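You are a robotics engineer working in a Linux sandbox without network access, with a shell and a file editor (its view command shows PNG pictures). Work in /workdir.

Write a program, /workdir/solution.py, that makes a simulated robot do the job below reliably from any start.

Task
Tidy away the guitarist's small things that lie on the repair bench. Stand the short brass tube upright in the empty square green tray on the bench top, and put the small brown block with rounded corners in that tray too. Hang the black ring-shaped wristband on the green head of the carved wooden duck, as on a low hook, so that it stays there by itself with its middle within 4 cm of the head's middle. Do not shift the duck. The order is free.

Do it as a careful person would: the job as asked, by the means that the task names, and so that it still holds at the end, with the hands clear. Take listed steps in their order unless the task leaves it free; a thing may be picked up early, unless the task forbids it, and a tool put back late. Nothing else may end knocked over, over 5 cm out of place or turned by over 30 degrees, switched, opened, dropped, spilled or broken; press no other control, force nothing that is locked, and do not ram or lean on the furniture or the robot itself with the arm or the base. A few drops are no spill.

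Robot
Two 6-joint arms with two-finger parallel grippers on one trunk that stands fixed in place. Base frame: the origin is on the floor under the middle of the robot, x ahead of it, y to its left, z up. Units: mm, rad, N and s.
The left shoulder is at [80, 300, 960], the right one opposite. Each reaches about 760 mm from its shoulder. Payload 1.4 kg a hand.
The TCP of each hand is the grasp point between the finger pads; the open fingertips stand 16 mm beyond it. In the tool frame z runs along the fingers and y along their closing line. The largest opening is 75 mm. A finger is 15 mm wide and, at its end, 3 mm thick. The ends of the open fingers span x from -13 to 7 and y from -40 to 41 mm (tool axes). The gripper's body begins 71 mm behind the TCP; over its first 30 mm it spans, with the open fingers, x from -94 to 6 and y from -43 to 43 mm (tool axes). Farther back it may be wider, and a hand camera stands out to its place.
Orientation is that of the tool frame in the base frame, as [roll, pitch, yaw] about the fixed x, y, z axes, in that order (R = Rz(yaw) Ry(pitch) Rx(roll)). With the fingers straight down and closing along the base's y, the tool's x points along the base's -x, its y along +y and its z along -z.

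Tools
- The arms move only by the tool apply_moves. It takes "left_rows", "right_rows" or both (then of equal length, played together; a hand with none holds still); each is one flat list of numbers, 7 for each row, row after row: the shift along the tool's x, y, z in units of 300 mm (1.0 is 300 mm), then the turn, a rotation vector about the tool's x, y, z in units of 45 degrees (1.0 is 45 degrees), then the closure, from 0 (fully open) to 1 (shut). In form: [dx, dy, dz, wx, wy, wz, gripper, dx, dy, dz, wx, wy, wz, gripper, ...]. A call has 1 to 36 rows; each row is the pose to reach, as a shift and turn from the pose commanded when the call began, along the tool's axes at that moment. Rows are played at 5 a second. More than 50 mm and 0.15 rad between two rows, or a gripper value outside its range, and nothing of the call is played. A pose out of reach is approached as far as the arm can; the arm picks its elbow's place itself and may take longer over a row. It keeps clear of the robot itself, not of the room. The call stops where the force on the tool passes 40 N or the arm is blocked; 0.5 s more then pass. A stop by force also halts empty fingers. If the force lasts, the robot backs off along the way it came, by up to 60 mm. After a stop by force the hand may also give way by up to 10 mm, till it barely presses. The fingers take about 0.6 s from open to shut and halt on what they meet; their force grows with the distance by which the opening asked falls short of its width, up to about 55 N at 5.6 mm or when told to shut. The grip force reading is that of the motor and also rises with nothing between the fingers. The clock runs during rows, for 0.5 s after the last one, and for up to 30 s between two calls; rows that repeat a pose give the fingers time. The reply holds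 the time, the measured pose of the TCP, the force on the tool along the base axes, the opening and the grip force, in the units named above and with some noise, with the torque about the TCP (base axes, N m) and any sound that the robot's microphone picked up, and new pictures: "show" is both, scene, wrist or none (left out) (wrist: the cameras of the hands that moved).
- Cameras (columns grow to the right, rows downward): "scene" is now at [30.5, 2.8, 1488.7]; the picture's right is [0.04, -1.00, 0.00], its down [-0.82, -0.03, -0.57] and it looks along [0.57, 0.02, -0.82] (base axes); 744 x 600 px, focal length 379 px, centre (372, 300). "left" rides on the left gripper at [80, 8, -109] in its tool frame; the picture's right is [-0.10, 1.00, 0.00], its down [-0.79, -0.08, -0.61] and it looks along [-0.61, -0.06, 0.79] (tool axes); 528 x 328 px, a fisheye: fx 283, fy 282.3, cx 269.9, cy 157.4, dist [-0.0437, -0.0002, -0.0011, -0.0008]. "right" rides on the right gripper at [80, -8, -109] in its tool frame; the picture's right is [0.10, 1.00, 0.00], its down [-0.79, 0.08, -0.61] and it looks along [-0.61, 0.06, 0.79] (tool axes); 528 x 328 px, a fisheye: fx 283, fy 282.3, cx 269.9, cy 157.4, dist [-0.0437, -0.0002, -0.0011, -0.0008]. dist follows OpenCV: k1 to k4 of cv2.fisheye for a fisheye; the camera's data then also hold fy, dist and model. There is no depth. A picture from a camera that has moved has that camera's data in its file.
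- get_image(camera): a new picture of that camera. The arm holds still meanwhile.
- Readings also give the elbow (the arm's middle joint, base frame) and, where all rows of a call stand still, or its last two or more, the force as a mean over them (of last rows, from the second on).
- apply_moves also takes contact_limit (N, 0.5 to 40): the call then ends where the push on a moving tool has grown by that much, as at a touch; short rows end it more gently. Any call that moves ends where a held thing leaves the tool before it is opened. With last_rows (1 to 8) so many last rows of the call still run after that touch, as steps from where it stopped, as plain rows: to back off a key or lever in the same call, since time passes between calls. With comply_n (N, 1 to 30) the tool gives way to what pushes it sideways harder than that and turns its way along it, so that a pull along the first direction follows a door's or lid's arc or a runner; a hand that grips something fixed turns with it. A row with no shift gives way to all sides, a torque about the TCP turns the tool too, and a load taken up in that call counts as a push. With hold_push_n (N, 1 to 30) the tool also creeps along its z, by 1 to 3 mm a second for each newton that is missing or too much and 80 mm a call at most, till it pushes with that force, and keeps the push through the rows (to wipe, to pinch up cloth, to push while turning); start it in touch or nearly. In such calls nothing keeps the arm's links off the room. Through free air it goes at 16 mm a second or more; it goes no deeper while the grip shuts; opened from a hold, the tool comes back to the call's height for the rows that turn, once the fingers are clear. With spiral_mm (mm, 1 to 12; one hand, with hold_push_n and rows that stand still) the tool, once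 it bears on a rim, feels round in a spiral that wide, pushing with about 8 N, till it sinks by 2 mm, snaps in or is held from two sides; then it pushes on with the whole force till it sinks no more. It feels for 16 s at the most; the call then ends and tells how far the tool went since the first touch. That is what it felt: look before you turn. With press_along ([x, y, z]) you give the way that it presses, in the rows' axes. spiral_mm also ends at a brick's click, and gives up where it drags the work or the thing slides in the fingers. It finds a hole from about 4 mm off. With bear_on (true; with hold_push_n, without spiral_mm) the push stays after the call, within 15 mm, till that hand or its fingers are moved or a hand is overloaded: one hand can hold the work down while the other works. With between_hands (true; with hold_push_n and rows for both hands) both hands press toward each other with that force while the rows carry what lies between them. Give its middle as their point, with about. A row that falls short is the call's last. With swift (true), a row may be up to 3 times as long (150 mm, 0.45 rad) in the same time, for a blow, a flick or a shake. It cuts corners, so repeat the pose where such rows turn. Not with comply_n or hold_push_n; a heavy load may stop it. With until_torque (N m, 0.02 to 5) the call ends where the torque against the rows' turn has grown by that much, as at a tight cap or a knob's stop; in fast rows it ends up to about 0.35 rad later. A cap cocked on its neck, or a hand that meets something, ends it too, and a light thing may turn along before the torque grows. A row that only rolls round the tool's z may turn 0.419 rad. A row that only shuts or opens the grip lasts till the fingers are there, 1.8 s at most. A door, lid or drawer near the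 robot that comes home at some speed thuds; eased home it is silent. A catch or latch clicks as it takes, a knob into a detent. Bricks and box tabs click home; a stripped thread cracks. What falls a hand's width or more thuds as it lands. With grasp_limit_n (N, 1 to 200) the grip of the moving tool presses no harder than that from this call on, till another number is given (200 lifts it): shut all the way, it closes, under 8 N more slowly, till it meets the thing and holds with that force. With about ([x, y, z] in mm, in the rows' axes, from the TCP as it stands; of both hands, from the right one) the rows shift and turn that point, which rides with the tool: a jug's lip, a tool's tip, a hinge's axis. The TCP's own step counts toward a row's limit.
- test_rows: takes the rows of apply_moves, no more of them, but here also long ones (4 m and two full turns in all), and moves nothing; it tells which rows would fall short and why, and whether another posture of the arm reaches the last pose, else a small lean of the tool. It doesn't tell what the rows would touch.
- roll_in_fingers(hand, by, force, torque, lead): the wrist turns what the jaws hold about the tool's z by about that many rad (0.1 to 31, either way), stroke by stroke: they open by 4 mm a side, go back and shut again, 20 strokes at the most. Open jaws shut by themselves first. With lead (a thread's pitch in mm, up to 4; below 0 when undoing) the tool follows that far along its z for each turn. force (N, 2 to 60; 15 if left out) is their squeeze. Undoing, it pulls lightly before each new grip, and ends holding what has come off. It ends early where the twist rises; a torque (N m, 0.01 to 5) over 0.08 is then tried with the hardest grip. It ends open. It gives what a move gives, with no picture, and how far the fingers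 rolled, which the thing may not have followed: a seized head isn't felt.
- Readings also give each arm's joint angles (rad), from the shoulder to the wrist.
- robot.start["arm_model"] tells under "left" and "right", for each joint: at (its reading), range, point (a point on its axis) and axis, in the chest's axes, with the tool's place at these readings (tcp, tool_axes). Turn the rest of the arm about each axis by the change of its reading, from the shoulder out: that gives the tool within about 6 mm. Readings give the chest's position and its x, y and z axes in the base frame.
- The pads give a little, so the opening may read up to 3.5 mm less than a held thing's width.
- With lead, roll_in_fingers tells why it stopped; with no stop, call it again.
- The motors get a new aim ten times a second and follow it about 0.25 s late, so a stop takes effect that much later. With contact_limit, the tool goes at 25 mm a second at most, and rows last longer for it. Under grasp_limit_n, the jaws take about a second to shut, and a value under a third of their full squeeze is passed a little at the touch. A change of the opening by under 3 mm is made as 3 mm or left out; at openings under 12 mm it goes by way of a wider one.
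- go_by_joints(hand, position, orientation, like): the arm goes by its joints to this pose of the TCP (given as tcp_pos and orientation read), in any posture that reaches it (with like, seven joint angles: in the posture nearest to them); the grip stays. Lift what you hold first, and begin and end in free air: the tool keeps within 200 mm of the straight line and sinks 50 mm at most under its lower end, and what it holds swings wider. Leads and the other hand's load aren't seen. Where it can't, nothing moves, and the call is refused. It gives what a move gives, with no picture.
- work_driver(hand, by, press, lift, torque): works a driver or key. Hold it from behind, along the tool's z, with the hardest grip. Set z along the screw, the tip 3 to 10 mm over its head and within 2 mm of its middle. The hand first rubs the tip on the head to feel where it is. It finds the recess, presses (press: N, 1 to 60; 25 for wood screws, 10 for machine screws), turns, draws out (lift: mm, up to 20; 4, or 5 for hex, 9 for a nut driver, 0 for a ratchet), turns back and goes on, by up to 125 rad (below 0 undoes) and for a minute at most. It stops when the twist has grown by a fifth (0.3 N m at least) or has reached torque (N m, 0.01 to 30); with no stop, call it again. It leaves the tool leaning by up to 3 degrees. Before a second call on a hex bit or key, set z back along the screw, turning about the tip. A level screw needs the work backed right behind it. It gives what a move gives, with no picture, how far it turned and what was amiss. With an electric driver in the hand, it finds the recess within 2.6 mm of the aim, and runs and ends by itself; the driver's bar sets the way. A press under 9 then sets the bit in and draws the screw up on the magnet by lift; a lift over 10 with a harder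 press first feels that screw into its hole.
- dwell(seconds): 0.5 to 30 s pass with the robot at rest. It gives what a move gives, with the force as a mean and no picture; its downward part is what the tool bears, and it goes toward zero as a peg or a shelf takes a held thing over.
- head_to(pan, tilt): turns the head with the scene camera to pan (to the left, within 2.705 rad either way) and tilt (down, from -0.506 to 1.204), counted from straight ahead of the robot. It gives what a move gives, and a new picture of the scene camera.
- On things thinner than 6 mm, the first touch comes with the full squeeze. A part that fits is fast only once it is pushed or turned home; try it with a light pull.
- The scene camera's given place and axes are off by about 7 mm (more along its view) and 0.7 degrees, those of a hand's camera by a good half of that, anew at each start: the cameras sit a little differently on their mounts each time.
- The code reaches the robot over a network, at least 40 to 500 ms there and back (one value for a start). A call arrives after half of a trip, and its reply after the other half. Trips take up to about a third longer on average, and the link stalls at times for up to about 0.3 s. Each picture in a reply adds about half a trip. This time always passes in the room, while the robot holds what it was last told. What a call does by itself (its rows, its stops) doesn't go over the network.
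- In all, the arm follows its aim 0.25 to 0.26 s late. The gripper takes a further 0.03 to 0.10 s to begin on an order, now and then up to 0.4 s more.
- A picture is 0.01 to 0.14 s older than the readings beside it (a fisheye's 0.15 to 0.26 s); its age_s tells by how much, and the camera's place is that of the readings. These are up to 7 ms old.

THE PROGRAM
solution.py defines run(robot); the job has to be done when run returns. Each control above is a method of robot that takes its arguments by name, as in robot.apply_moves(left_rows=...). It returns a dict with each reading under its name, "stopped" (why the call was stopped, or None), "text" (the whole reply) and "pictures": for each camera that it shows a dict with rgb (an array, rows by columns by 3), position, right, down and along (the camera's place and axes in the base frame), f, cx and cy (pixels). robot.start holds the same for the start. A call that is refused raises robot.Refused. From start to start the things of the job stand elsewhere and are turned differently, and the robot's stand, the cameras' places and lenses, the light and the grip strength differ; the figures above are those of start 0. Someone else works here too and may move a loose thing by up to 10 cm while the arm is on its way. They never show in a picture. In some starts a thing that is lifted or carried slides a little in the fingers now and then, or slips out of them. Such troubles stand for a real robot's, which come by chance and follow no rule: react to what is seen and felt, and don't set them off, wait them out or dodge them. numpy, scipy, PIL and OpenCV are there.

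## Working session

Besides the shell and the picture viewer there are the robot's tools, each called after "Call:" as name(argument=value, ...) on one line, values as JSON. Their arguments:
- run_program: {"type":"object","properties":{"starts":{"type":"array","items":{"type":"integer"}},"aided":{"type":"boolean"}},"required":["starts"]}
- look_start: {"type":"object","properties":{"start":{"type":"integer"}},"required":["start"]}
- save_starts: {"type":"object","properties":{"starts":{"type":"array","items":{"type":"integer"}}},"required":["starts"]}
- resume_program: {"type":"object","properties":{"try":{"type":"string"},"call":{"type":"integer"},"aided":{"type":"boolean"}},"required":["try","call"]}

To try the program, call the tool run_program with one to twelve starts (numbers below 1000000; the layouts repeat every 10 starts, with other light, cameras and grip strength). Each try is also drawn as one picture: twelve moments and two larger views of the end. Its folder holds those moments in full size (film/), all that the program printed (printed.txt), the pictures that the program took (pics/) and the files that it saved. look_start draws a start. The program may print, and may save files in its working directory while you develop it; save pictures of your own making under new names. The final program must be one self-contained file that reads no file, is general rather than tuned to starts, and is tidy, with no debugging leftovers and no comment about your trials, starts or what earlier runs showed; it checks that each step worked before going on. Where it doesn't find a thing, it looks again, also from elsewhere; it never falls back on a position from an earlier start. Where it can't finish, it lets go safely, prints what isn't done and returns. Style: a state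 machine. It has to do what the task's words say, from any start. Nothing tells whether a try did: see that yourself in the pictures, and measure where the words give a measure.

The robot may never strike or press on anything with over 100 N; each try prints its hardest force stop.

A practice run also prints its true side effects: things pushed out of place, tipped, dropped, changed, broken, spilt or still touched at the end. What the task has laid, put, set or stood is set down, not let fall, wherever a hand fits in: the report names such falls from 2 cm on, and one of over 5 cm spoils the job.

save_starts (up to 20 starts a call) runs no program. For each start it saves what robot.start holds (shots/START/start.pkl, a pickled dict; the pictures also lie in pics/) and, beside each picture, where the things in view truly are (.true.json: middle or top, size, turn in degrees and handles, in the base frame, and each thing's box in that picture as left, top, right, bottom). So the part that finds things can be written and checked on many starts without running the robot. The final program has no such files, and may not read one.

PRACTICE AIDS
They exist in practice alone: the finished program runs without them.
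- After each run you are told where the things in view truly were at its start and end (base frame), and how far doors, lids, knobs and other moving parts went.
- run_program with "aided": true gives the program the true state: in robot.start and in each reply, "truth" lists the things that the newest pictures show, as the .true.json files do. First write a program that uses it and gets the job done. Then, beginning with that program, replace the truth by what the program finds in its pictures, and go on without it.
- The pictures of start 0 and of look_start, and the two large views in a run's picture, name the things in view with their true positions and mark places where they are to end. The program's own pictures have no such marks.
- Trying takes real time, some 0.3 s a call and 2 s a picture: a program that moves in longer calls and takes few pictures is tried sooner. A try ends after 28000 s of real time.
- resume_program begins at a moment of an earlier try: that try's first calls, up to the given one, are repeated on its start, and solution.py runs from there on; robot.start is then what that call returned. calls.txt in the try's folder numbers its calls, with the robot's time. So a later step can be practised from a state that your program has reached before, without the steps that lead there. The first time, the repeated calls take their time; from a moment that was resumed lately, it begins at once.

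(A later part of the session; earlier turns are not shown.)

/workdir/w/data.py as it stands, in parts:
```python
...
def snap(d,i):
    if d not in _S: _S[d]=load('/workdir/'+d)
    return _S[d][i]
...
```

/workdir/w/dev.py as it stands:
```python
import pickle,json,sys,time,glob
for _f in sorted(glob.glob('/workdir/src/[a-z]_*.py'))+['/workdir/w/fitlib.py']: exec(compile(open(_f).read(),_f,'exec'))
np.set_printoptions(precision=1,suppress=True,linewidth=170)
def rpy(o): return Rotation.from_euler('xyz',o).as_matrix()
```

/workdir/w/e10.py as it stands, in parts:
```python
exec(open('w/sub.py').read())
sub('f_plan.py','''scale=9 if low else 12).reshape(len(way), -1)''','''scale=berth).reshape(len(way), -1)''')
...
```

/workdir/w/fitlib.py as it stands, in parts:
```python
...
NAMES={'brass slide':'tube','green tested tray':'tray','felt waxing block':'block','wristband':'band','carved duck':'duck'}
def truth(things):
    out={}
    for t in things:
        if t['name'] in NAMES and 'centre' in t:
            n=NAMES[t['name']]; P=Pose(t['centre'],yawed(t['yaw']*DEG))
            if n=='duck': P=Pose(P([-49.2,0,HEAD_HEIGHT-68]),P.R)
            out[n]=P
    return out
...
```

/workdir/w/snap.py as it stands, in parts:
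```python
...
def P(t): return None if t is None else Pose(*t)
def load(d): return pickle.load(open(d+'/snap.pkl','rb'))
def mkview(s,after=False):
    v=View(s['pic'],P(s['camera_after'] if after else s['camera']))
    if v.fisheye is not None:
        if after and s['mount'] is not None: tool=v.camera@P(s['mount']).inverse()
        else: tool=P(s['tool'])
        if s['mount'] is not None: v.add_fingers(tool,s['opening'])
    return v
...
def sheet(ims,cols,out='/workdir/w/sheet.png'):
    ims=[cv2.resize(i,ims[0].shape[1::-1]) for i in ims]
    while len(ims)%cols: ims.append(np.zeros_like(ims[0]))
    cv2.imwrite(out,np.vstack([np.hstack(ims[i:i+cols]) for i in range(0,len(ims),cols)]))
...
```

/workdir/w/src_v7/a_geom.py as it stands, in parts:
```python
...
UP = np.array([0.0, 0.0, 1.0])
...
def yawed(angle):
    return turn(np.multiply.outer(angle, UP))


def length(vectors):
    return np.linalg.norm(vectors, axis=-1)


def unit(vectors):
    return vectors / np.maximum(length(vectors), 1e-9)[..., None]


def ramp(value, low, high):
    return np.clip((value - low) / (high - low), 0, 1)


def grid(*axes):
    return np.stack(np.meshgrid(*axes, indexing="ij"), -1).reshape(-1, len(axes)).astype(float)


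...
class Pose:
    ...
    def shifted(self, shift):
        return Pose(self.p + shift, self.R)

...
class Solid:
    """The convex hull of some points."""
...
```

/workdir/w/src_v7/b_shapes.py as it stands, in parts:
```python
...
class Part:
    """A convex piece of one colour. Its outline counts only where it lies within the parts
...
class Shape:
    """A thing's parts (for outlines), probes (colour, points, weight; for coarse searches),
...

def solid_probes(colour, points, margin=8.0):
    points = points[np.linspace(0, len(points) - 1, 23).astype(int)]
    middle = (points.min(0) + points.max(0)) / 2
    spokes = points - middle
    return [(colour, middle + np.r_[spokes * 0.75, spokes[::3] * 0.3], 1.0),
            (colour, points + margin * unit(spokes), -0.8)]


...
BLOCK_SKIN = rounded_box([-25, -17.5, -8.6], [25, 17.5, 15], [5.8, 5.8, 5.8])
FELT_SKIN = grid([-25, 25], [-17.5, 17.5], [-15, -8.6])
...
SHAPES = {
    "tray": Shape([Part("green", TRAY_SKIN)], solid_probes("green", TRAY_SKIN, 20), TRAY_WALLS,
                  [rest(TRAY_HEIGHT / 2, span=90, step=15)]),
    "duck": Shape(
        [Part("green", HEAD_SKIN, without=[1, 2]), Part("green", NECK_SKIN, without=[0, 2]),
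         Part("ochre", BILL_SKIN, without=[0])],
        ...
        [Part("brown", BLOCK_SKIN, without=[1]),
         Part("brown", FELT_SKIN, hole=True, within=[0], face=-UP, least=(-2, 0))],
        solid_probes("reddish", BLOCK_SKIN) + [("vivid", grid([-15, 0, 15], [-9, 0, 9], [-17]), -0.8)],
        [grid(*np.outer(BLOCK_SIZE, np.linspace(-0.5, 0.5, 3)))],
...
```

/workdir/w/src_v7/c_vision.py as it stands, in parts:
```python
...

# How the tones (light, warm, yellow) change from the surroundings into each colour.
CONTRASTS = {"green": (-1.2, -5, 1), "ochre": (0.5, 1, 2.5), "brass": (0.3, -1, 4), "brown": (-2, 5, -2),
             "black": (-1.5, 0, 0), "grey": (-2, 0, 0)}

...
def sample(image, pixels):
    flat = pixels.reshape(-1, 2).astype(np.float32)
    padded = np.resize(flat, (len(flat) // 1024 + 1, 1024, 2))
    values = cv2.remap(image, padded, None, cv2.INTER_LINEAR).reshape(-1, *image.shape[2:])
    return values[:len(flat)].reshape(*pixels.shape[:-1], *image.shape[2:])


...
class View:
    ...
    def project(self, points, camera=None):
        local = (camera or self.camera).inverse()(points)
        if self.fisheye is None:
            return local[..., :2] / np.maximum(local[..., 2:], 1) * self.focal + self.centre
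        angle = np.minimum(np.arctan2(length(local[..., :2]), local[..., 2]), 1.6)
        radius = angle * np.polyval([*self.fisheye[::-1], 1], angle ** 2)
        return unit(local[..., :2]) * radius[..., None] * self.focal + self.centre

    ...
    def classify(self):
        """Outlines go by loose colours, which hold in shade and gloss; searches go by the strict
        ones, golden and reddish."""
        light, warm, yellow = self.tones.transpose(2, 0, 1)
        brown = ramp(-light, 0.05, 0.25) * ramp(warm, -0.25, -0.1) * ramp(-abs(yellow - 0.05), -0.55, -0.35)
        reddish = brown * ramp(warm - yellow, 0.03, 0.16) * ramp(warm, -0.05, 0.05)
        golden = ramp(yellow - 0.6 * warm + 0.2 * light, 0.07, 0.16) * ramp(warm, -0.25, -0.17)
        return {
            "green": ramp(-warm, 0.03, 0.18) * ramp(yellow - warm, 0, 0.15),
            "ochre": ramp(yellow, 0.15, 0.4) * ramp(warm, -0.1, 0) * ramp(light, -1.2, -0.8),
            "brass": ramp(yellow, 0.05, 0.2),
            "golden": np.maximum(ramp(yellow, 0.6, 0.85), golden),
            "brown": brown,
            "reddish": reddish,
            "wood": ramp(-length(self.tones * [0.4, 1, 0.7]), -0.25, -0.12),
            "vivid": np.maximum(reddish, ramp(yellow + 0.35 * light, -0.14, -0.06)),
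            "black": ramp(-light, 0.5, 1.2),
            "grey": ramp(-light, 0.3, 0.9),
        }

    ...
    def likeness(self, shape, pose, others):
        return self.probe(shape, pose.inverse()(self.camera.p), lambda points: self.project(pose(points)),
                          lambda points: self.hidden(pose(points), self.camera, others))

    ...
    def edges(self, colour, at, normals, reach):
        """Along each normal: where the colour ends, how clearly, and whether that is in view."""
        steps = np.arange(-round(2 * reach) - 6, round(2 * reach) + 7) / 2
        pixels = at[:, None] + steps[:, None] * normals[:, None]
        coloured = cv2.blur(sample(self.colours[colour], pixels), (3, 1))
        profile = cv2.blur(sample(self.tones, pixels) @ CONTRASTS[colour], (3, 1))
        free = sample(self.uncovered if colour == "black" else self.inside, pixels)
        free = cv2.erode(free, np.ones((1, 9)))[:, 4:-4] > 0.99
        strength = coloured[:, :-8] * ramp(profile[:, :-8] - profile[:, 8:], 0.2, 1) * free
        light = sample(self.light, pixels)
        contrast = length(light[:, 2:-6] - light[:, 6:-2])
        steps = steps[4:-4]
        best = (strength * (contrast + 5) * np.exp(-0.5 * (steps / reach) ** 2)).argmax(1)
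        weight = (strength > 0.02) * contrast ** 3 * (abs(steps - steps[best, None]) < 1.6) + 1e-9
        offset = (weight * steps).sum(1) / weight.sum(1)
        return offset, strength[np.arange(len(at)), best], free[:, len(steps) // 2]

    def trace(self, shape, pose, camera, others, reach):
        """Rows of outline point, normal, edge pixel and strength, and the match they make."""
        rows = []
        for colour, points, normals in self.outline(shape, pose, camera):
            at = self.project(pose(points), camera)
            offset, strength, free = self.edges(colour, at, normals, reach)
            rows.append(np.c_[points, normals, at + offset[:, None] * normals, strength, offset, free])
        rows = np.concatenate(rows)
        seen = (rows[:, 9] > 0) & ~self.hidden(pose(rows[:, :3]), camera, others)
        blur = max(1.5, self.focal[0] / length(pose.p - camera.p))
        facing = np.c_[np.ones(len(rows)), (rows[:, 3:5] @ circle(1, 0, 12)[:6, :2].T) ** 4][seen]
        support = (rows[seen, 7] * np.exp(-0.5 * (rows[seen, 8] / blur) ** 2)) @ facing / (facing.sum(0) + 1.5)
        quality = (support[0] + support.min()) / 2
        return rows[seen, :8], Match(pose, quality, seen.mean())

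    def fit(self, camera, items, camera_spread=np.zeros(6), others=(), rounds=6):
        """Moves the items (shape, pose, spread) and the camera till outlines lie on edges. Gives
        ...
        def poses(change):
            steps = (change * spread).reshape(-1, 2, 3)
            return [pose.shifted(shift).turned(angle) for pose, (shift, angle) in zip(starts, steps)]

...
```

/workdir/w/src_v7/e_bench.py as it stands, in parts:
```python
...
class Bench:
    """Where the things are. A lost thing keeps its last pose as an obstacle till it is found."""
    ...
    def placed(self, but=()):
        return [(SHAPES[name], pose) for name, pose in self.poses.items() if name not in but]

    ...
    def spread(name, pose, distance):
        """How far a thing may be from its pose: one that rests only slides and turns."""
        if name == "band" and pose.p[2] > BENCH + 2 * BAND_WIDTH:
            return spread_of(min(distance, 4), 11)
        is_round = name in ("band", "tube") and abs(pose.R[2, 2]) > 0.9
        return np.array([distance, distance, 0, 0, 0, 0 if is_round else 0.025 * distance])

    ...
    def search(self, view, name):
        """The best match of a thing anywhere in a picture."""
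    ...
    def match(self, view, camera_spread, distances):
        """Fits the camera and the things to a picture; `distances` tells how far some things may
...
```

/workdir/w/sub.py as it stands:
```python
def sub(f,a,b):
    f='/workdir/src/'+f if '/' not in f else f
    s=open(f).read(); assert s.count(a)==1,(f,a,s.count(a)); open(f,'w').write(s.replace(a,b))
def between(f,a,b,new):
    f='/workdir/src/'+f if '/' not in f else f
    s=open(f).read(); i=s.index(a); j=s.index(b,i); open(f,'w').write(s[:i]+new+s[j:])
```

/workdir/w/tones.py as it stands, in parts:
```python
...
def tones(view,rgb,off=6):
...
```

View /workdir/runs/033_start54/film.png

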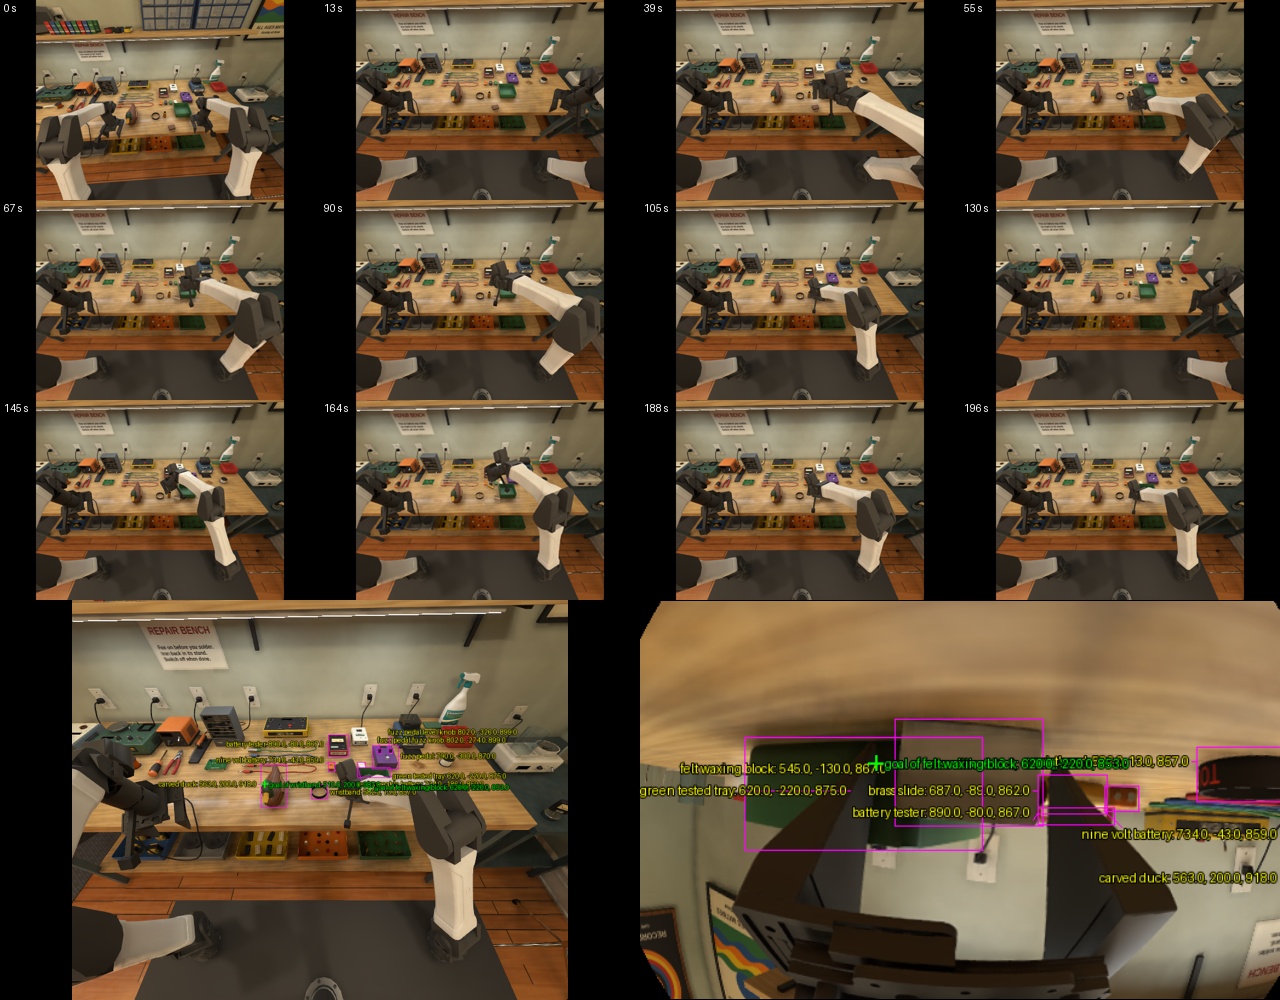

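```bash
cd /workdir && cat w/snap.py | head -40; cat w/lt.py | head -30; python3 w/snap.py runs/033_start54 2 1.2 15 17 19 37
```

```text
# usage: python3 w/snap.py RUNDIR cols scale idx[:crop-on-name] ...   (overlay of poses after the look)
exec(open('/workdir/w/dev.py').read())
def P(t): return None if t is None else Pose(*t)
def load(d): return pickle.load(open(d+'/snap.pkl','rb'))
def mkview(s,after=False):
    v=View(s['pic'],P(s['camera_after'] if after else s['camera']))
    if v.fisheye is not None:
        if after and s['mount'] is not None: tool=v.camera@P(s['mount']).inverse()
        else: tool=P(s['tool'])
        if s['mount'] is not None: v.add_fingers(tool,s['opening'])
    return v
def render(s,scale=1,crop=None,size=(130,100),overlay=True,colour=None):
    v=mkview(s,True); items=[(SHAPES[n],P(p)) for n,p in s['after'].items()]
    if s['held'] and v.fisheye is not None: items.append((SHAPES[s['held']],v.camera@P(s['mount']).inverse()@P(s['grip'])))
    rgb=s['pic']['rgb']
    if colour: rgb=np.repeat((v.colours[colour]*255).astype(np.uint8)[...,None],3,2)
    im=draw(v,rgb,items if overlay else [],scale=scale)
    if crop:
        T=truth(s['truth'])
        c=v.project((T[crop] if crop in T else P(s['after'][crop])).p)*scale
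        w,h=size[0]*scale,size[1]*scale
        im=cv2.getRectSubPix(im,(int(w),int(h)),(float(round(c[0])),float(round(c[1]))))
    elif v.fisheye is None: im=cv2.resize(im[int(110*scale):int(438*scale),int(108*scale):int(636*scale)],(int(528*scale),int(328*scale)))
    if v.fisheye is not None: im=im[::-1,::-1].copy()
    return im
def sheet(ims,cols,out='/workdir/w/sheet.png'):
    ims=[cv2.resize(i,ims[0].shape[1::-1]) for i in ims]
    while len(ims)%cols: ims.append(np.zeros_like(ims[0]))
    cv2.imwrite(out,np.vstack([np.hstack(ims[i:i+cols]) for i in range(0,len(ims),cols)]))
if __name__=='__main__':
    S=load(sys.argv[1]); cols=int(sys.argv[2]); sc=float(sys.argv[3]); ims=[]
    for a in sys.argv[4:]:
        f=a.split(':')+['','']; i=int(f[0])
        im=render(S[i],sc,f[1] or None,overlay=f[2]=='' ,colour=f[2] if f[2] not in ('','-') else None)
        cv2.putText(im,a,(4,14),0,0.5,(255,255,255),1); ims.append(im)
    sheet(ims,cols)
# crops of a thing when it lies: usage lt.py name colour RUN...
exec(open('/workdir/w/snap.py').read().split("if __name__")[0])
name,colour=sys.argv[1:3]; ims=[]
for d in sys.argv[3:]:
    S=load(d); n=0; seen=set()
    for i,s in enumerate(S):
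        t=[t for t in s['truth'] if NAMES.get(t['name'])==name and 'centre' in t]
        if s['kind']=='check' or not t or t[0]['tilt']<60 or s['held']==name: continue
        v=mkview(s,True); c=v.project(np.array(t[0]['centre'])); dist=length(v.camera.p-t[0]['centre'])
        key=tuple((v.camera.p/60).round())
        if key in seen or not(10<c[0]<v.tones.shape[1]-10 and 10<c[1]<v.tones.shape[0]-10): continue
        seen.add(key); n+=1
        if n>8: break
        w=int(130*v.focal[0]/dist)
        rgb=s['pic']['rgb'][...,::-1] if colour=='-' else np.repeat((v.colours[colour]*255).astype(np.uint8)[...,None],3,2)
        im=cv2.resize(cv2.getRectSubPix(np.ascontiguousarray(rgb),(w,w),tuple(map(float,c))),(196,196),interpolation=cv2.INTER_CUBIC)
        if v.fisheye is not None: im=im[::-1,::-1].copy()
        cv2.putText(im,f'{d[-2:]}#{i}',(4,14),0,0.5,(255,255,255),1); ims.append(im)
sheet(ims,8)
```

View /workdir/w/sheet.png

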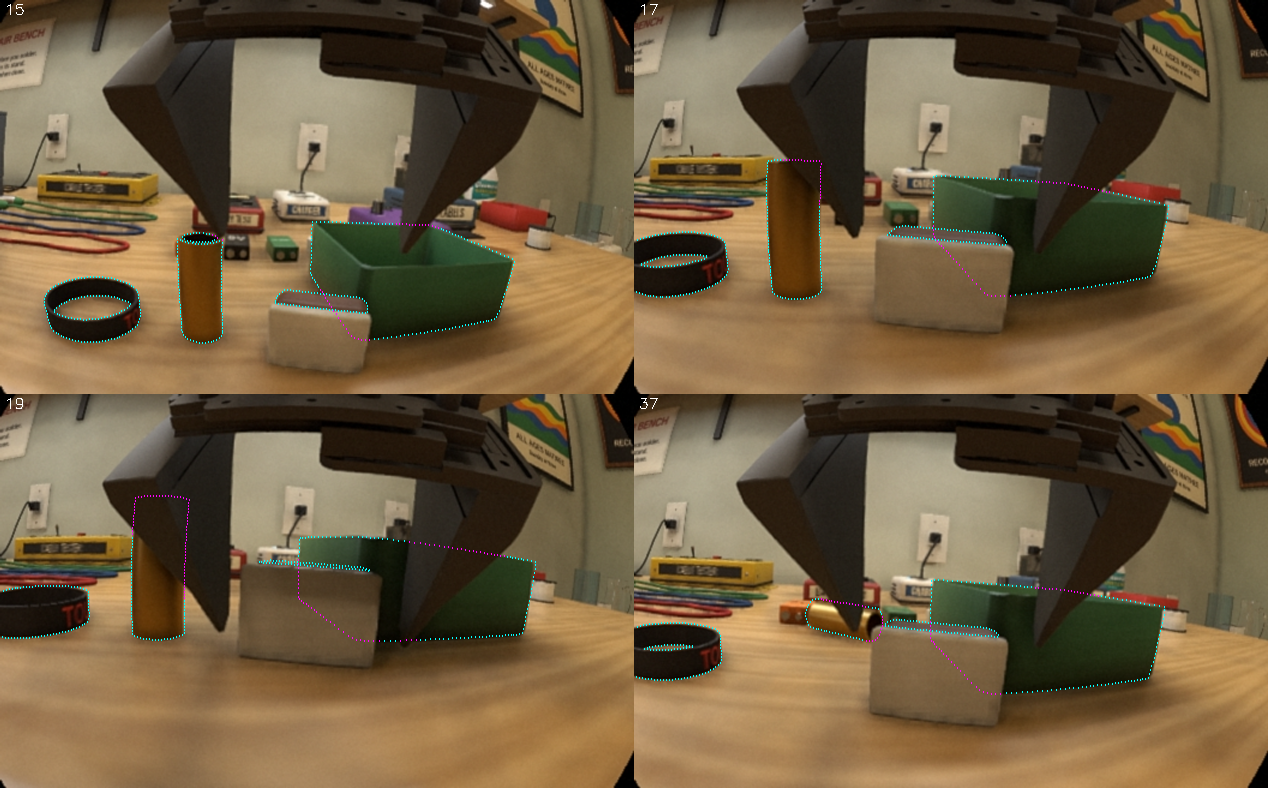

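```bash
cd /workdir && cat w/ev7.py | head -30; cat > w/t10.py <<'E'
exec(open('/workdir/w/snap.py').read().split("if __name__")[0])
np.set_printoptions(precision=2)
for d in sorted(glob.glob('runs/0[23]*')):
    try: S=load(d)
    except Exception: continue
    n=0
    for i,s in enumerate(S):
        if 'block' not in s['after'] or 'block' in s['lost'] or s['kind']=='check': continue
        p=P(s['after']['block']); v=mkview(s,True)
        c=unit(v.camera.p-p.p)@p.R@-UP
        if c<0.3: continue
        pts=p(grid([-15,0,15],[-9,0,9],[-15])); px=v.project(pts)
        if px.min()<5 or px[:,0].max()>v.tones.shape[1]-5 or px[:,1].max()>v.tones.shape[0]-5: continue
        n+=1
        if n>5: break
        out=sample(v.tones,v.project(p(grid([-32,32],[-9,0,9],[-15]))))
        print(d[5:],i,'scene' if v.fisheye is None else 'wrist',f'{c:.1f} {length(v.camera.p-p.p):.0f}',np.median(sample(v.tones,px),0),np.median(out[:3],0),np.median(out[3:],0))
E
python3 w/t10.py
```

```text
# search for a thing in the explore views of runs, against the truth: ev7.py name RUN... [-a]
exec(open('/workdir/w/snap.py').read().split("if __name__")[0])
from multiprocessing import Pool
name=sys.argv[1]; jobs=[]
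def solid(n,o):
    s=Solid.__new__(Solid); s.normals,s.offsets=n,o; return s
for d in [a for a in sys.argv[2:] if a[0]!='-']:
    seen={}
    for i,s in enumerate(load('runs/'+d)):
        t=[t for t in s['truth'] if NAMES.get(t['name'])==name and 'centre' in t]
        if s['kind']=='check' or not t or s['held'] or t[0]['centre'][2]<800 or (t[0]['tilt']<20 and ('-a' not in sys.argv or s['kind']!='explore')): continue
        if s['tool'][0][2]<925 and s['pic'].get('dist') is not None: continue
        key=tuple(np.round(np.array(t[0]['centre'])/8)),s['pic'].get('dist') is None,s['kind']
        seen[key]=seen.get(key,0)+1
        if seen[key]<=3: jobs.append((d,i,s,t[0]))
def one(k):
    d,i,s,t=jobs[k]; v=mkview(s,True); v.screens+=[(solid(n,o),P(p)) for n,o,p in s['screens']]; T=truth(s['truth'])
    b=Bench(); b.poses={n:P(p) for n,p in s['after'].items() if n!=name and n not in s['lost']}; b.lost={n for n in SHAPES if n not in b.poses}
    tr=P(s['after']['tray']); b.front=int(tr.p[0]-200); off=np.median([b.poses[n].p-T[n].p for n in b.poses if n in T and length(b.poses[n].p-T[n].p)<35] or [np.zeros(3)],axis=0)*[1,1,0]
    c=np.array(t['centre'])+off; u=v.project(c)
    if not(12<u[0]<v.tones.shape[1]-12 and 12<u[1]<v.tones.shape[0]-12) or unit(v.camera.p-c)[2]<.46: return None
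    t0=time.time(); m=b.search(v,name); t1=time.time()-t0; e=99 if m.pose is None else length(m.pose.p-c); tilt=0 if m.pose is None else np.arccos(m.pose.R[2,2].clip(-1,1))/DEG
    ok=e<9 and abs(tilt-t['tilt'])<25 and m.quality>.45
    sc=150*length(v.camera.p-c)/120/v.focal[0]; im=draw(v,s['pic']['rgb'],[(SHAPES[name],m.pose)] if m.pose else [],scale=sc)
    im=cv2.getRectSubPix(im,(150,150),tuple(map(float,(u*sc).round())))
    if v.fisheye is not None: im=im[::-1,::-1].copy()
    cv2.putText(im,f"{d[-2:]}#{i} {m.quality:.2f}",(4,14),0,0.45,(255,255,255) if ok else (0,0,255),1)
    return ok,f"{d[-2:]}#{i} {'s' if v.fisheye is None else 'w'} {c.round()} t{t['tilt']}: q{m.quality:.2f}/{m.visible:.1f} e{e:.0f} t{tilt:.0f} {t1:.0f}s",im,m.quality
sys.modules['x']=sys.modules['__main__']
with Pool(2) as pool: R=[r for r in pool.map(one,range(len(jobs)),1) if r]
023_start43 20 wrist 0.9 181 [-1.2   0.39  0.36] [-0.28 -0.1  -0.16] [-0.5   0.24  0.39]
023_start43 22 wrist 1.0 137 [-1.2   0.37  0.36] [-0.35 -0.26 -0.01] [-0.53  0.26  0.45]
023_start43 24 wrist 1.0 132 [-1.56  0.5   0.46] [ 0.   -0.15 -0.11] [-0.55  0.26  0.46]
023_start43 26 wrist 1.0 131 [-1.57  0.44  0.44] [ 0.01 -0.15 -0.13] [-0.55  0.26  0.45]
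023_start43 42 wrist 0.8 172 [-1.7   0.04  0.3 ] [-0.29 -0.04 -0.33] [-0.64 -0.53  0.1 ]
023_start48 19 wrist 0.9 343 [-1.22  0.25  0.15] [-0.9   0.04  0.05] [-0.27  0.05  0.05]
023_start48 21 wrist 1.0 311 [-1.17  0.22  0.11] [-1.6   0.21  0.22] [-0.16  0.03  0.02]
023_start48 23 wrist 1.0 307 [-1.16  0.22  0.1 ] [-1.94  0.27  0.17] [-0.13  0.03  0.02]
023_start48 25 wrist 1.0 313 [-1.17  0.23  0.11] [-1.66  0.21  0.27] [-0.18  0.04  0.03]
023_start48 27 scene 0.4 813 [-0.52  0.05  0.02] [-0.03 -0.04 -0.13] [-0.49  0.08  0.13]
025_start31 33 wrist 0.8 195 [-0.81 -0.02  0.01] [-0.39 -0.03 -0.09] [-0.62  0.04  0.07]
025_start31 35 wrist 0.8 147 [-0.91 -0.    0.08] [-0.49 -0.01 -0.05] [-0.77  0.09  0.18]
025_start31 37 wrist 0.9 136 [-0.88 -0.01  0.07] [-0.77 -0.02 -0.05] [-1.7  -0.09 -0.06]
025_start31 45 wrist 0.8 188 [-0.39 -0.06 -0.15] [-0.22 -0.03 -0.15] [-0.4   0.03 -0.02]
025_start31 47 wrist 0.8 149 [-0.36 -0.07 -0.15] [-0.44  0.01 -0.05] [-0.42  0.02 -0.03]
026_start46 21 wrist 0.5 197 [ 0.15 -0.13 -0.2 ] [-0.49 -0.03 -0.01] [-0.02 -0.01  0.01]
026_start46 23 wrist 0.4 151 [-0.03 -0.15 -0.23] [-0.47 -0.03 -0.  ] [ 0.04 -0.    0.01]
026_start46 35 wrist 0.6 186 [ 0.04 -0.15 -0.23] [-0.02 -0.14 -0.2 ] [-1.49 -0.58  0.24]
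026_start46 39 wrist 0.4 287 [ 0.23 -0.16 -0.25] [ 0.22 -0.16 -0.25] [-1.25 -0.57  0.2 ]
026_start46 41 wrist 0.3 253 [ 0.27 -0.17 -0.25] [ 0.24 -0.16 -0.25] [-1.25 -0.6   0.22]
033_start54 15 wrist 0.9 184 [-0.39  0.   -0.  ] [-0.83  0.09  0.33] [-0.16 -0.01 -0.01]
033_start54 17 wrist 0.9 137 [-0.37 -0.01 -0.02] [-1.04  0.04  0.27] [-0.11 -0.03 -0.04]
033_start54 19 wrist 1.0 132 [-0.44 -0.02 -0.06] [-1.48 -0.14 -0.1 ] [-1.38 -0.06 -0.14]
033_start54 32 scene 0.6 816 [-0.32 -0.02 -0.04] [-0.64  0.07  0.16] [-0.04 -0.02 -0.07]
033_start54 35 wrist 0.9 184 [-0.39 -0.   -0.02] [-0.92  0.09  0.3 ] [-0.06 -0.   -0.  ]
```

```bash
cd /workdir && cat > w/t11.py <<'E'
exec(open('/workdir/w/snap.py').read().split("if __name__")[0])
ims=[]
for d,idx in (('033_start54',(15,17,19,32)),('025_start31',(33,37,47)),('026_start46',(23,35))):
    S=load('runs/'+d)
    for i in idx:
        s=S[i]; v=mkview(s,True); p=P(s['after']['block']); c=v.project(p.p); w=int(100*v.focal[0]/length(v.camera.p-p.p)); col=[]
        t=v.tones
        for im in (s['pic']['rgb'][...,::-1],np.clip(128+t[...,0]*120,0,255),np.clip(128+t[...,1]*500,0,255),np.clip(128+t[...,2]*300,0,255)):
            im=im.astype(np.uint8); im=np.repeat(im[...,None],3,2) if im.ndim==2 else np.ascontiguousarray(im)
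            im=cv2.resize(cv2.getRectSubPix(im,(w,w),tuple(map(float,c))),(160,160))
            col.append(im[::-1,::-1] if v.fisheye is not None else im)
        ims.append(np.vstack(col))
cv2.imwrite('w/sheet.png',np.hstack(ims))
E
python3 w/t11.py
```

```text
(no output)
```

View /workdir/w/sheet.png

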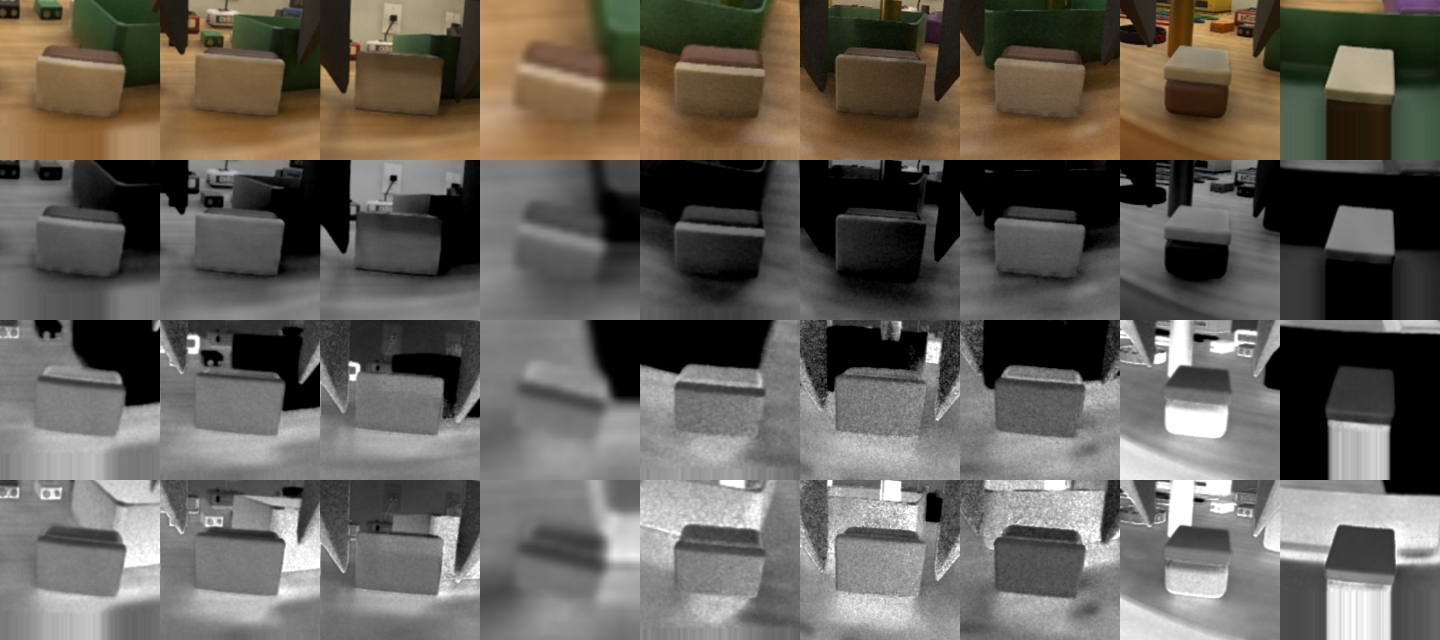

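```bash
cd /workdir && tail -4 w/ev7.py; cat > w/t12.py <<'E'
# re-track the block in the close views where the felt faces the camera
exec(open('/workdir/w/snap.py').read().split("if __name__")[0])
for d in ('033_start54','025_start31','026_start46'):
    S=load('runs/'+d); out=[]
    for i,s in enumerate(S):
        if 'block' not in s['poses'] or 'block' in s['lost'] or s['kind']!='track': continue
        p=P(s['poses']['block']); v=mkview(s)
        if unit(v.camera.p-p.p)@p.R@-UP<0.1: continue
        b=Bench(); b.poses={n:P(x) for n,x in s['poses'].items()}; b.lost=set(s['lost'])
        _,m=b.match(v,s['spread'],{'block':3}); m=m['block']
        b.poses['block']=p.shifted([-25,35,0]); _,w=b.match(v,s['spread'],{'block':3}); w=w['block']
        if m.visible>.15: out.append(f'#{i} {m.quality:.2f}/{m.visible:.1f} d{length(m.pose.p-p.p):.1f} (off {w.quality:.2f})')
    print(d,*out)
E
python3 w/t12.py; python3 w/ev7.py block 025_start31 026_start46 023_start43 023_start48 | tail -12
python3 - <<'E'
exec(open('w/sub.py').read())
sub('src/c_vision.py','''# How the tones (light, warm, yellow) change from the surroundings into each colour.
CONTRASTS = {"green": (-1.2, -5, 1), "ochre": (0.5, 1, 2.5), "brass": (0.3, -1, 4), "brown": (-2, 5, -2),
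             "black": (-1.5, 0, 0), "grey": (-2, 0, 0)}''','''# The ways that the tones (light, warm, yellow) may change from the surroundings into each colour.
CONTRASTS = {"green": [(-1.2, -5, 1)], "ochre": [(0.5, 1, 2.5)], "brass": [(0.3, -1, 4)], "brown": [(-2, 5, -2)],
             "black": [(-1.5, 0, 0)], "grey": [(-2, 0, 0)], "felt": [(2, -6, -4), (-2, -6, -4), (2, 2, 0)]}''')
sub('src/c_vision.py','''        profile = cv2.blur(sample(self.tones, pixels) @ CONTRASTS[colour], (3, 1))
''','''        tones = cv2.blur(sample(self.tones, pixels), (3, 1))
        change = ((tones[:, :-8] - tones[:, 8:]) @ np.transpose(CONTRASTS[colour])).max(-1)
''')
sub('src/c_vision.py','ramp(profile[:, :-8] - profile[:, 8:], 0.2, 1)','ramp(change, 0.2, 1)')
sub('src/c_vision.py','''            "black": ramp(-light, 0.5, 1.2),''','''            "felt": ramp(-abs(warm + 0.07), -0.2, -0.13) * ramp(-yellow, -0.2, -0.1),
            "black": ramp(-light, 0.5, 1.2),''')
sub('src/c_vision.py','''        rows = []
        for colour, points, normals in self.outline''','''        rows = [np.zeros((1, 10))]
        for colour, points, normals in self.outline''')
sub('src/b_shapes.py','''face=-UP, least=(-2, 0))],''','''face=-UP, least=(-2, 0)),
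         Part("felt", FELT_SKIN, without=[0], face=-UP, least=(-2, 0))],''')
E
python3 w/t12.py; python3 w/ev7.py block 025_start31 026_start46 023_start43 023_start48 | tail -12
```

```text
for r in R:
    if not r[0]: print('BAD',r[1])
print(sum(r[0] for r in R),'of',len(R),'q',np.percentile([r[3] for r in R if r[0]],[0,10,50])*100)
sheet([r[2] for r in R if '-b' not in sys.argv or not r[0]][:64] or [R[0][2]],8)
BAD 31#41 s [ 522. -191.  867.] t90: q0.43/1.0 e2 t90 6s
BAD 46#14 s [ 459. -136.  865.] t180: q0.36/1.0 e549 t90 6s
BAD 46#15 s [ 461. -137.  865.] t180: q0.45/1.0 e2 t180 6s
BAD 46#16 s [ 462. -136.  865.] t180: q0.20/1.0 e551 t90 5s
BAD 46#17 w [ 462. -136.  865.] t180: q0.26/0.5 e372 t90 5s
BAD 46#21 w [ 462. -136.  865.] t180: q0.00/0.0 e99 t0 3s
BAD 43#17 s [ 448. -243.  875.] t90: q0.69/1.0 e11 t0 6s
BAD 43#36 w [ 666. -179.  879.] t90: q0.35/0.9 e4 t90 3s
BAD 43#50 s [ 665. -178.  879.] t90: q0.44/1.0 e3 t90 6s
15 of 24 q [45.1 46.  74.1]
033_start54 #15 0.65/1.0 d1.5 (off 0.04) #17 0.66/1.0 d1.7 (off 0.02) #19 0.53/1.0 d1.5 (off 0.05) #26 0.81/0.3 d1.1 (off 0.02) #28 0.83/0.5 d1.1 (off 0.02) #30 0.75/0.3 d0.1 (off 0.00) #35 0.70/1.0 d1.3 (off 0.05) #37 0.74/1.0 d2.7 (off 0.05) #39 0.70/1.0 d2.0 (off 0.08)
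025_start31 #33 0.62/1.0 d0.8 (off 0.07) #35 0.63/1.0 d0.3 (off 0.09) #37 0.60/1.0 d2.2 (off 0.04) #45 0.74/1.0 d0.6 (off 0.06) #47 0.81/1.0 d1.7 (off 0.02) #49 0.76/1.0 d1.9 (off 0.02) #65 0.09/0.2 d1.4 (off 0.05) #67 0.03/0.4 d2.3 (off 0.15) #69 0.01/0.3 d2.0 (off 0.15) #71 0.06/0.4 d4.0 (off 0.15)
026_start46 #21 0.84/1.0 d1.4 (off 0.02) #23 0.81/1.0 d0.2 (off 0.09) #25 0.82/1.0 d1.0 (off 0.07) #35 0.34/0.8 d5.1 (off 0.06) #39 0.51/0.8 d4.5 (off 0.11) #41 0.67/0.4 d8.2 (off 0.16) #43 0.25/0.2 d4.4 (off 0.00) #45 0.24/0.6 d1.1 (off 0.16) #48 0.69/0.4 d1.9 (off 0.16) #60 0.56/0.4 d1.3 (off 0.15) #62 0.55/0.3 d1.8 (off 0.17) #64 0.59/0.3 d1.8 (off 0.14) #66 0.54/0.3 d1.5 (off 0.12) #68 0.71/1.0 d4.6 (off 0.05) #70 0.60/0.6 d5.1 (off 0.04) #72 0.18/0.2 d1.7 (off 0.00) #76 0.50/0.3 d4.8 (off 0.14) #79 0.78/1.0 d2.8 (off 0.08) #81 0.70/0.3 d1.8 (off 0.00) #87 0.72/0.5 d0.3 (off 0.19) #89 0.83/0.5 d2.0 (off 0.06) #91 0.79/0.3 d2.7 (off 0.06) #93 0.83/0.6 d0.6 (off 0.08) #96 0.66/0.6 d2.4 (off 0.17) #98 0.67/0.7 d1.9 (off 0.00) #100 0.68/0.6 d1.3 (off 0.15) #102 0.72/0.6 d0.8 (off 0.11) #104 0.74/0.5 d0.8 (off 0.00)
BAD 46#14 s [ 459. -136.  865.] t180: q0.36/1.0 e549 t90 5s
BAD 46#15 s [ 461. -137.  865.] t180: q0.42/1.0 e1 t180 5s
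BAD 46#16 s [ 462. -136.  865.] t180: q0.20/1.0 e551 t90 5s
BAD 46#17 w [ 462. -136.  865.] t180: q0.26/0.5 e372 t90 4s
BAD 46#21 w [ 462. -136.  865.] t180: q0.00/0.0 e99 t0 3s
BAD 43#17 s [ 448. -243.  875.] t90: q0.69/1.0 e11 t0 6s
BAD 43#36 w [ 666. -179.  879.] t90: q0.29/0.7 e3 t90 2s
BAD 43#48 s [ 665. -178.  879.] t90: q0.44/1.0 e563 t90 6s
BAD 43#49 s [ 665. -178.  879.] t90: q0.31/1.0 e5 t90 5s
BAD 43#50 s [ 665. -178.  879.] t90: q0.45/0.8 e240 t180 6s
BAD 43#51 w [ 665. -177.  879.] t90: q0.32/1.0 e4 t90 4s
13 of 24 q [62.2 63.6 75.4]Traceback (most recent call last):
  File "/workdir/w/t12.py", line 10, in <module>
    _,m=b.match(v,s['spread'],{'block':3}); m=m['block']
        ~~~~~~~^^^^^^^^^^^^^^^^^^^^^^^^^^^
  File "/workdir/src/e_bench.py", line 98, in match
    camera, matches = view.fit(view.camera, list(items.values()), camera_spread)
                      ~~~~~~~~^^^^^^^^^^^^^^^^^^^^^^^^^^^^^^^^^^^^^^^^^^^^^^^^^^
  File "/workdir/src/c_vision.py", line 249, in fit
    tables = [rows for rows, _ in traces(reaches)]
                                  ~~~~~~^^^^^^^^^
  File "/workdir/src/c_vision.py", line 239, in traces
    return [self.trace(*each, camera, placed[:i] + placed[i + 1:] + list(others), reaches[i])
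            ~~~~~~~~~~^^^^^^^^^^^^^^^^^^^^^^^^^^^^^^^^^^^^^^^^^^^^^^^^^^^^^^^^^^^^^^^^^^^^^^^
  File "/workdir/src/c_vision.py", line 216, in trace
    rows = np.concatenate(rows)
ValueError: need at least one array to concatenate
```

```bash
cd /workdir; python3 -c "
import cv2
im=cv2.imread('w/sheet.png'); print(im.shape)"
```

```text
(450, 1200, 3)
```

View /workdir/w/sheet.png

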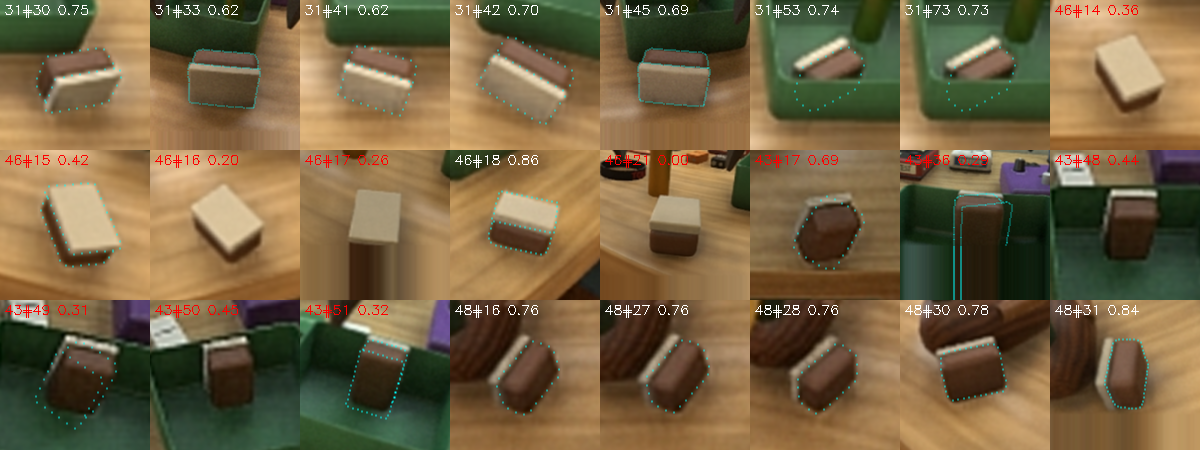

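```bash
cd /workdir && cat > w/t13.py <<'E'
exec(open('/workdir/w/snap.py').read().split("if __name__")[0])
np.set_printoptions(precision=2)
def solid(n,o):
    s=Solid.__new__(Solid); s.normals,s.offsets=n,o; return s
sh=SHAPES['block']
for d,idx,k in (('026_start46',(14,15,16,17,18),3),('023_start43',(17,48,49,50,51),2)):
    S=load('runs/'+d)
    for i in idx:
        s=S[i]; v=mkview(s,True); v.screens+=[(solid(n,o),P(p)) for n,o,p in s['screens']]; T=truth(s['truth'])
        t=[t for t in s['truth'] if NAMES.get(t['name'])=='block' and 'centre' in t][0]
        b=Bench(); b.poses={n:P(p) for n,p in s['after'].items() if n!='block' and n not in s['lost']}
        off=np.median([b.poses[n].p-T[n].p for n in b.poses if n in T and length(b.poses[n].p-T[n].p)<35],axis=0)*[1,1,0]
        c=np.array(t['centre'])+off; h,R,yaws=sh.rests[k]
        ms=[v.fit(v.camera,[(sh,Pose(c,yawed(y)@R),b.spread('block',Pose(c),12))],others=b.placed(),rounds=4)[1][0] for y in yaws]
        m=max(ms,key=lambda m:m.quality); parts=[]
        for pr in sh.probes:
            one=Shape([],[pr]); one.covers=sh.covers; parts.append(v.likeness(one,m.pose,b.placed()))
        print(d[-2:],i,f'{m.quality:.2f}/{m.visible:.1f}',np.array(parts),f'e{length(m.pose.p-c):.0f}','felt',np.median(sample(v.tones,v.project(m.pose(grid([-15,0,15],[-9,0,9],[-15])))),0))
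E
python3 w/t13.py
```

```text
46 14 0.82/1.0 [ 0.28 -0.01  0.  ] e1 felt [ 0.13 -0.13 -0.2 ]
46 15 0.81/1.0 [ 0.31 -0.02  0.  ] e2 felt [ 0.13 -0.13 -0.2 ]
46 16 0.83/1.0 [ 0.   -0.02  0.  ] e1 felt [ 0.14 -0.13 -0.2 ]
46 17 0.89/0.6 [ 0. -0.  0.] e1 felt [ 0.1  -0.13 -0.21]
46 18 0.90/1.0 [ 0.95 -0.03 -0.02] e1 felt [ 0.17 -0.14 -0.22]
43 17 0.87/1.0 [ 0.73 -0.26  0.  ] e3 felt [-0.56  0.07 -0.12]
43 48 0.78/1.0 [ 0.33 -0.16  0.  ] e2 felt [-0.44  0.08 -0.12]
43 49 0.81/1.0 [ 0.33 -0.12  0.  ] e3 felt [-0.38  0.09 -0.14]
43 50 0.81/1.0 [ 0.31 -0.13  0.  ] e3 felt [-0.38  0.1  -0.13]
43 51 0.84/1.0 [ 0.15 -0.14  0.  ] e4 felt [-1.23  0.1   0.22]
```

```bash
cd /workdir && cat > w/ev8.py <<'E'
# best false match of a thing (its true place is excluded) in the explore views: ev8.py name RUNPREFIX...
exec(open('/workdir/w/snap.py').read().split("if __name__")[0])
from multiprocessing import Pool
name=sys.argv[1]; jobs=[]
def solid(n,o):
    s=Solid.__new__(Solid); s.normals,s.offsets=n,o; return s
for d in sorted(sum([glob.glob(f'runs/{a}*') for a in sys.argv[2:]],[])):
    seen=set()
    for i,s in enumerate(load(d)):
        key=s['pic'].get('dist') is None
        if s['kind']=='explore' and name in s['after'] and key not in seen and not s['held']: seen.add(key); jobs.append((d,i,s))
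def one(k):
    d,i,s=jobs[k]; v=mkview(s,True); v.screens+=[(solid(n,o),P(p)) for n,o,p in s['screens']]
    b=Bench(); b.poses={n:P(p) for n,p in s['after'].items()}; b.lost=set(); b.front=int(b.poses['tray'].p[0]-200)
    good=b.search(v,name); e=99 if good.pose is None else length(good.pose.p-b.poses[name].p)
    b.poses['decoy']=b.poses.pop(name); SHAPES['decoy']=Shape([],[],[SHAPES[name].corners*1.3])
    m=b.search(v,name); del SHAPES['decoy']
    return m.quality,f"{d[-2:]}#{i} {m.quality:.2f} {m.pose.p.round() if m.pose else ''} {m.pose.R[2].round() if m.pose else ''}",good.quality*(e<8)
with Pool(2) as pool: R=pool.map(one,range(len(jobs)),1)
print(len(R),'true',np.sort([r[2] for r in R])[:5]*100,'false',[r[1] for r in sorted(R)[::-1][:4]])
E
export OMP_NUM_THREADS=1 OPENBLAS_NUM_THREADS=1; time python3 w/ev8.py block 033 032
python3 - <<'E'
exec(open('w/sub.py').read())
sub('src/b_shapes.py','''def solid_probes(colour, points, margin=8.0):''','''def solid_probes(colour, points, margin=8.0, weight=1.0):''')
sub('src/b_shapes.py','''spokes[::3] * 0.3], 1.0),
            (colour, points + margin * unit(spokes), -0.8)]''','''spokes[::3] * 0.3], weight),
            (colour, points + margin * unit(spokes), -0.8 * weight)]''')
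sub('src/b_shapes.py','''solid_probes("reddish", BLOCK_SKIN) + [("vivid", grid([-15, 0, 15], [-9, 0, 9], [-17]), -0.8)],''',
'''solid_probes("reddish", BLOCK_SKIN) + solid_probes("brown", BLOCK_SKIN, weight=0.4)
        + [("vivid", grid([-15, 0, 15], [-9, 0, 9], [-17]), -0.8)],''')
E
python3 w/t13.py | cut -c1-60; python3 w/ev8.py block 033 032
```

```text
28 true [ 0.   0.   0.  65.2 76. ] false ['61#1 0.59 [567. -11. 868.] [0. 1. 0.]', '47#1 0.56 [523.  -5. 865.] [ 0.  0. -1.]', '58#1 0.53 [587.  52. 865.] [ 0.  0. -1.]', '43#0 0.42 [741. 382. 868.] [0. 1. 0.]']
46 14 0.82/1.0 [ 0.28 -0.01  0.4  -0.26  0.  ] e1 felt [ 0.1
46 15 0.81/1.0 [ 0.31 -0.02  0.4  -0.25  0.  ] e2 felt [ 0.1
46 16 0.83/1.0 [ 0.   -0.02  0.4  -0.26  0.  ] e1 felt [ 0.1
46 17 0.89/0.6 [ 0.   -0.    0.01 -0.05  0.  ] e1 felt [ 0.1
46 18 0.90/1.0 [ 0.95 -0.03  0.4  -0.3  -0.02] e1 felt [ 0.1
43 17 0.87/1.0 [ 0.73 -0.26  0.4  -0.28  0.  ] e3 felt [-0.5
43 48 0.78/1.0 [ 0.33 -0.16  0.4  -0.18  0.  ] e2 felt [-0.4
43 49 0.81/1.0 [ 0.33 -0.12  0.4  -0.17  0.  ] e3 felt [-0.3
43 50 0.81/1.0 [ 0.31 -0.13  0.4  -0.18  0.  ] e3 felt [-0.3
43 51 0.84/1.0 [ 0.15 -0.14  0.4  -0.14  0.  ] e4 felt [-1.2
28 true [ 0.   0.   0.  77.3 81.9] false ['61#1 0.62 [569. -11. 868.] [0. 1. 0.]', '47#1 0.56 [523.  -5. 865.] [ 0.  0. -1.]', '62#1 0.55 [575.  -3. 868.] [0. 1. 0.]', '58#1 0.53 [588.  52. 865.] [ 0.  0. -1.]']
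real	1m14.417s
user	2m26.151s
sys	0m0.784s
```

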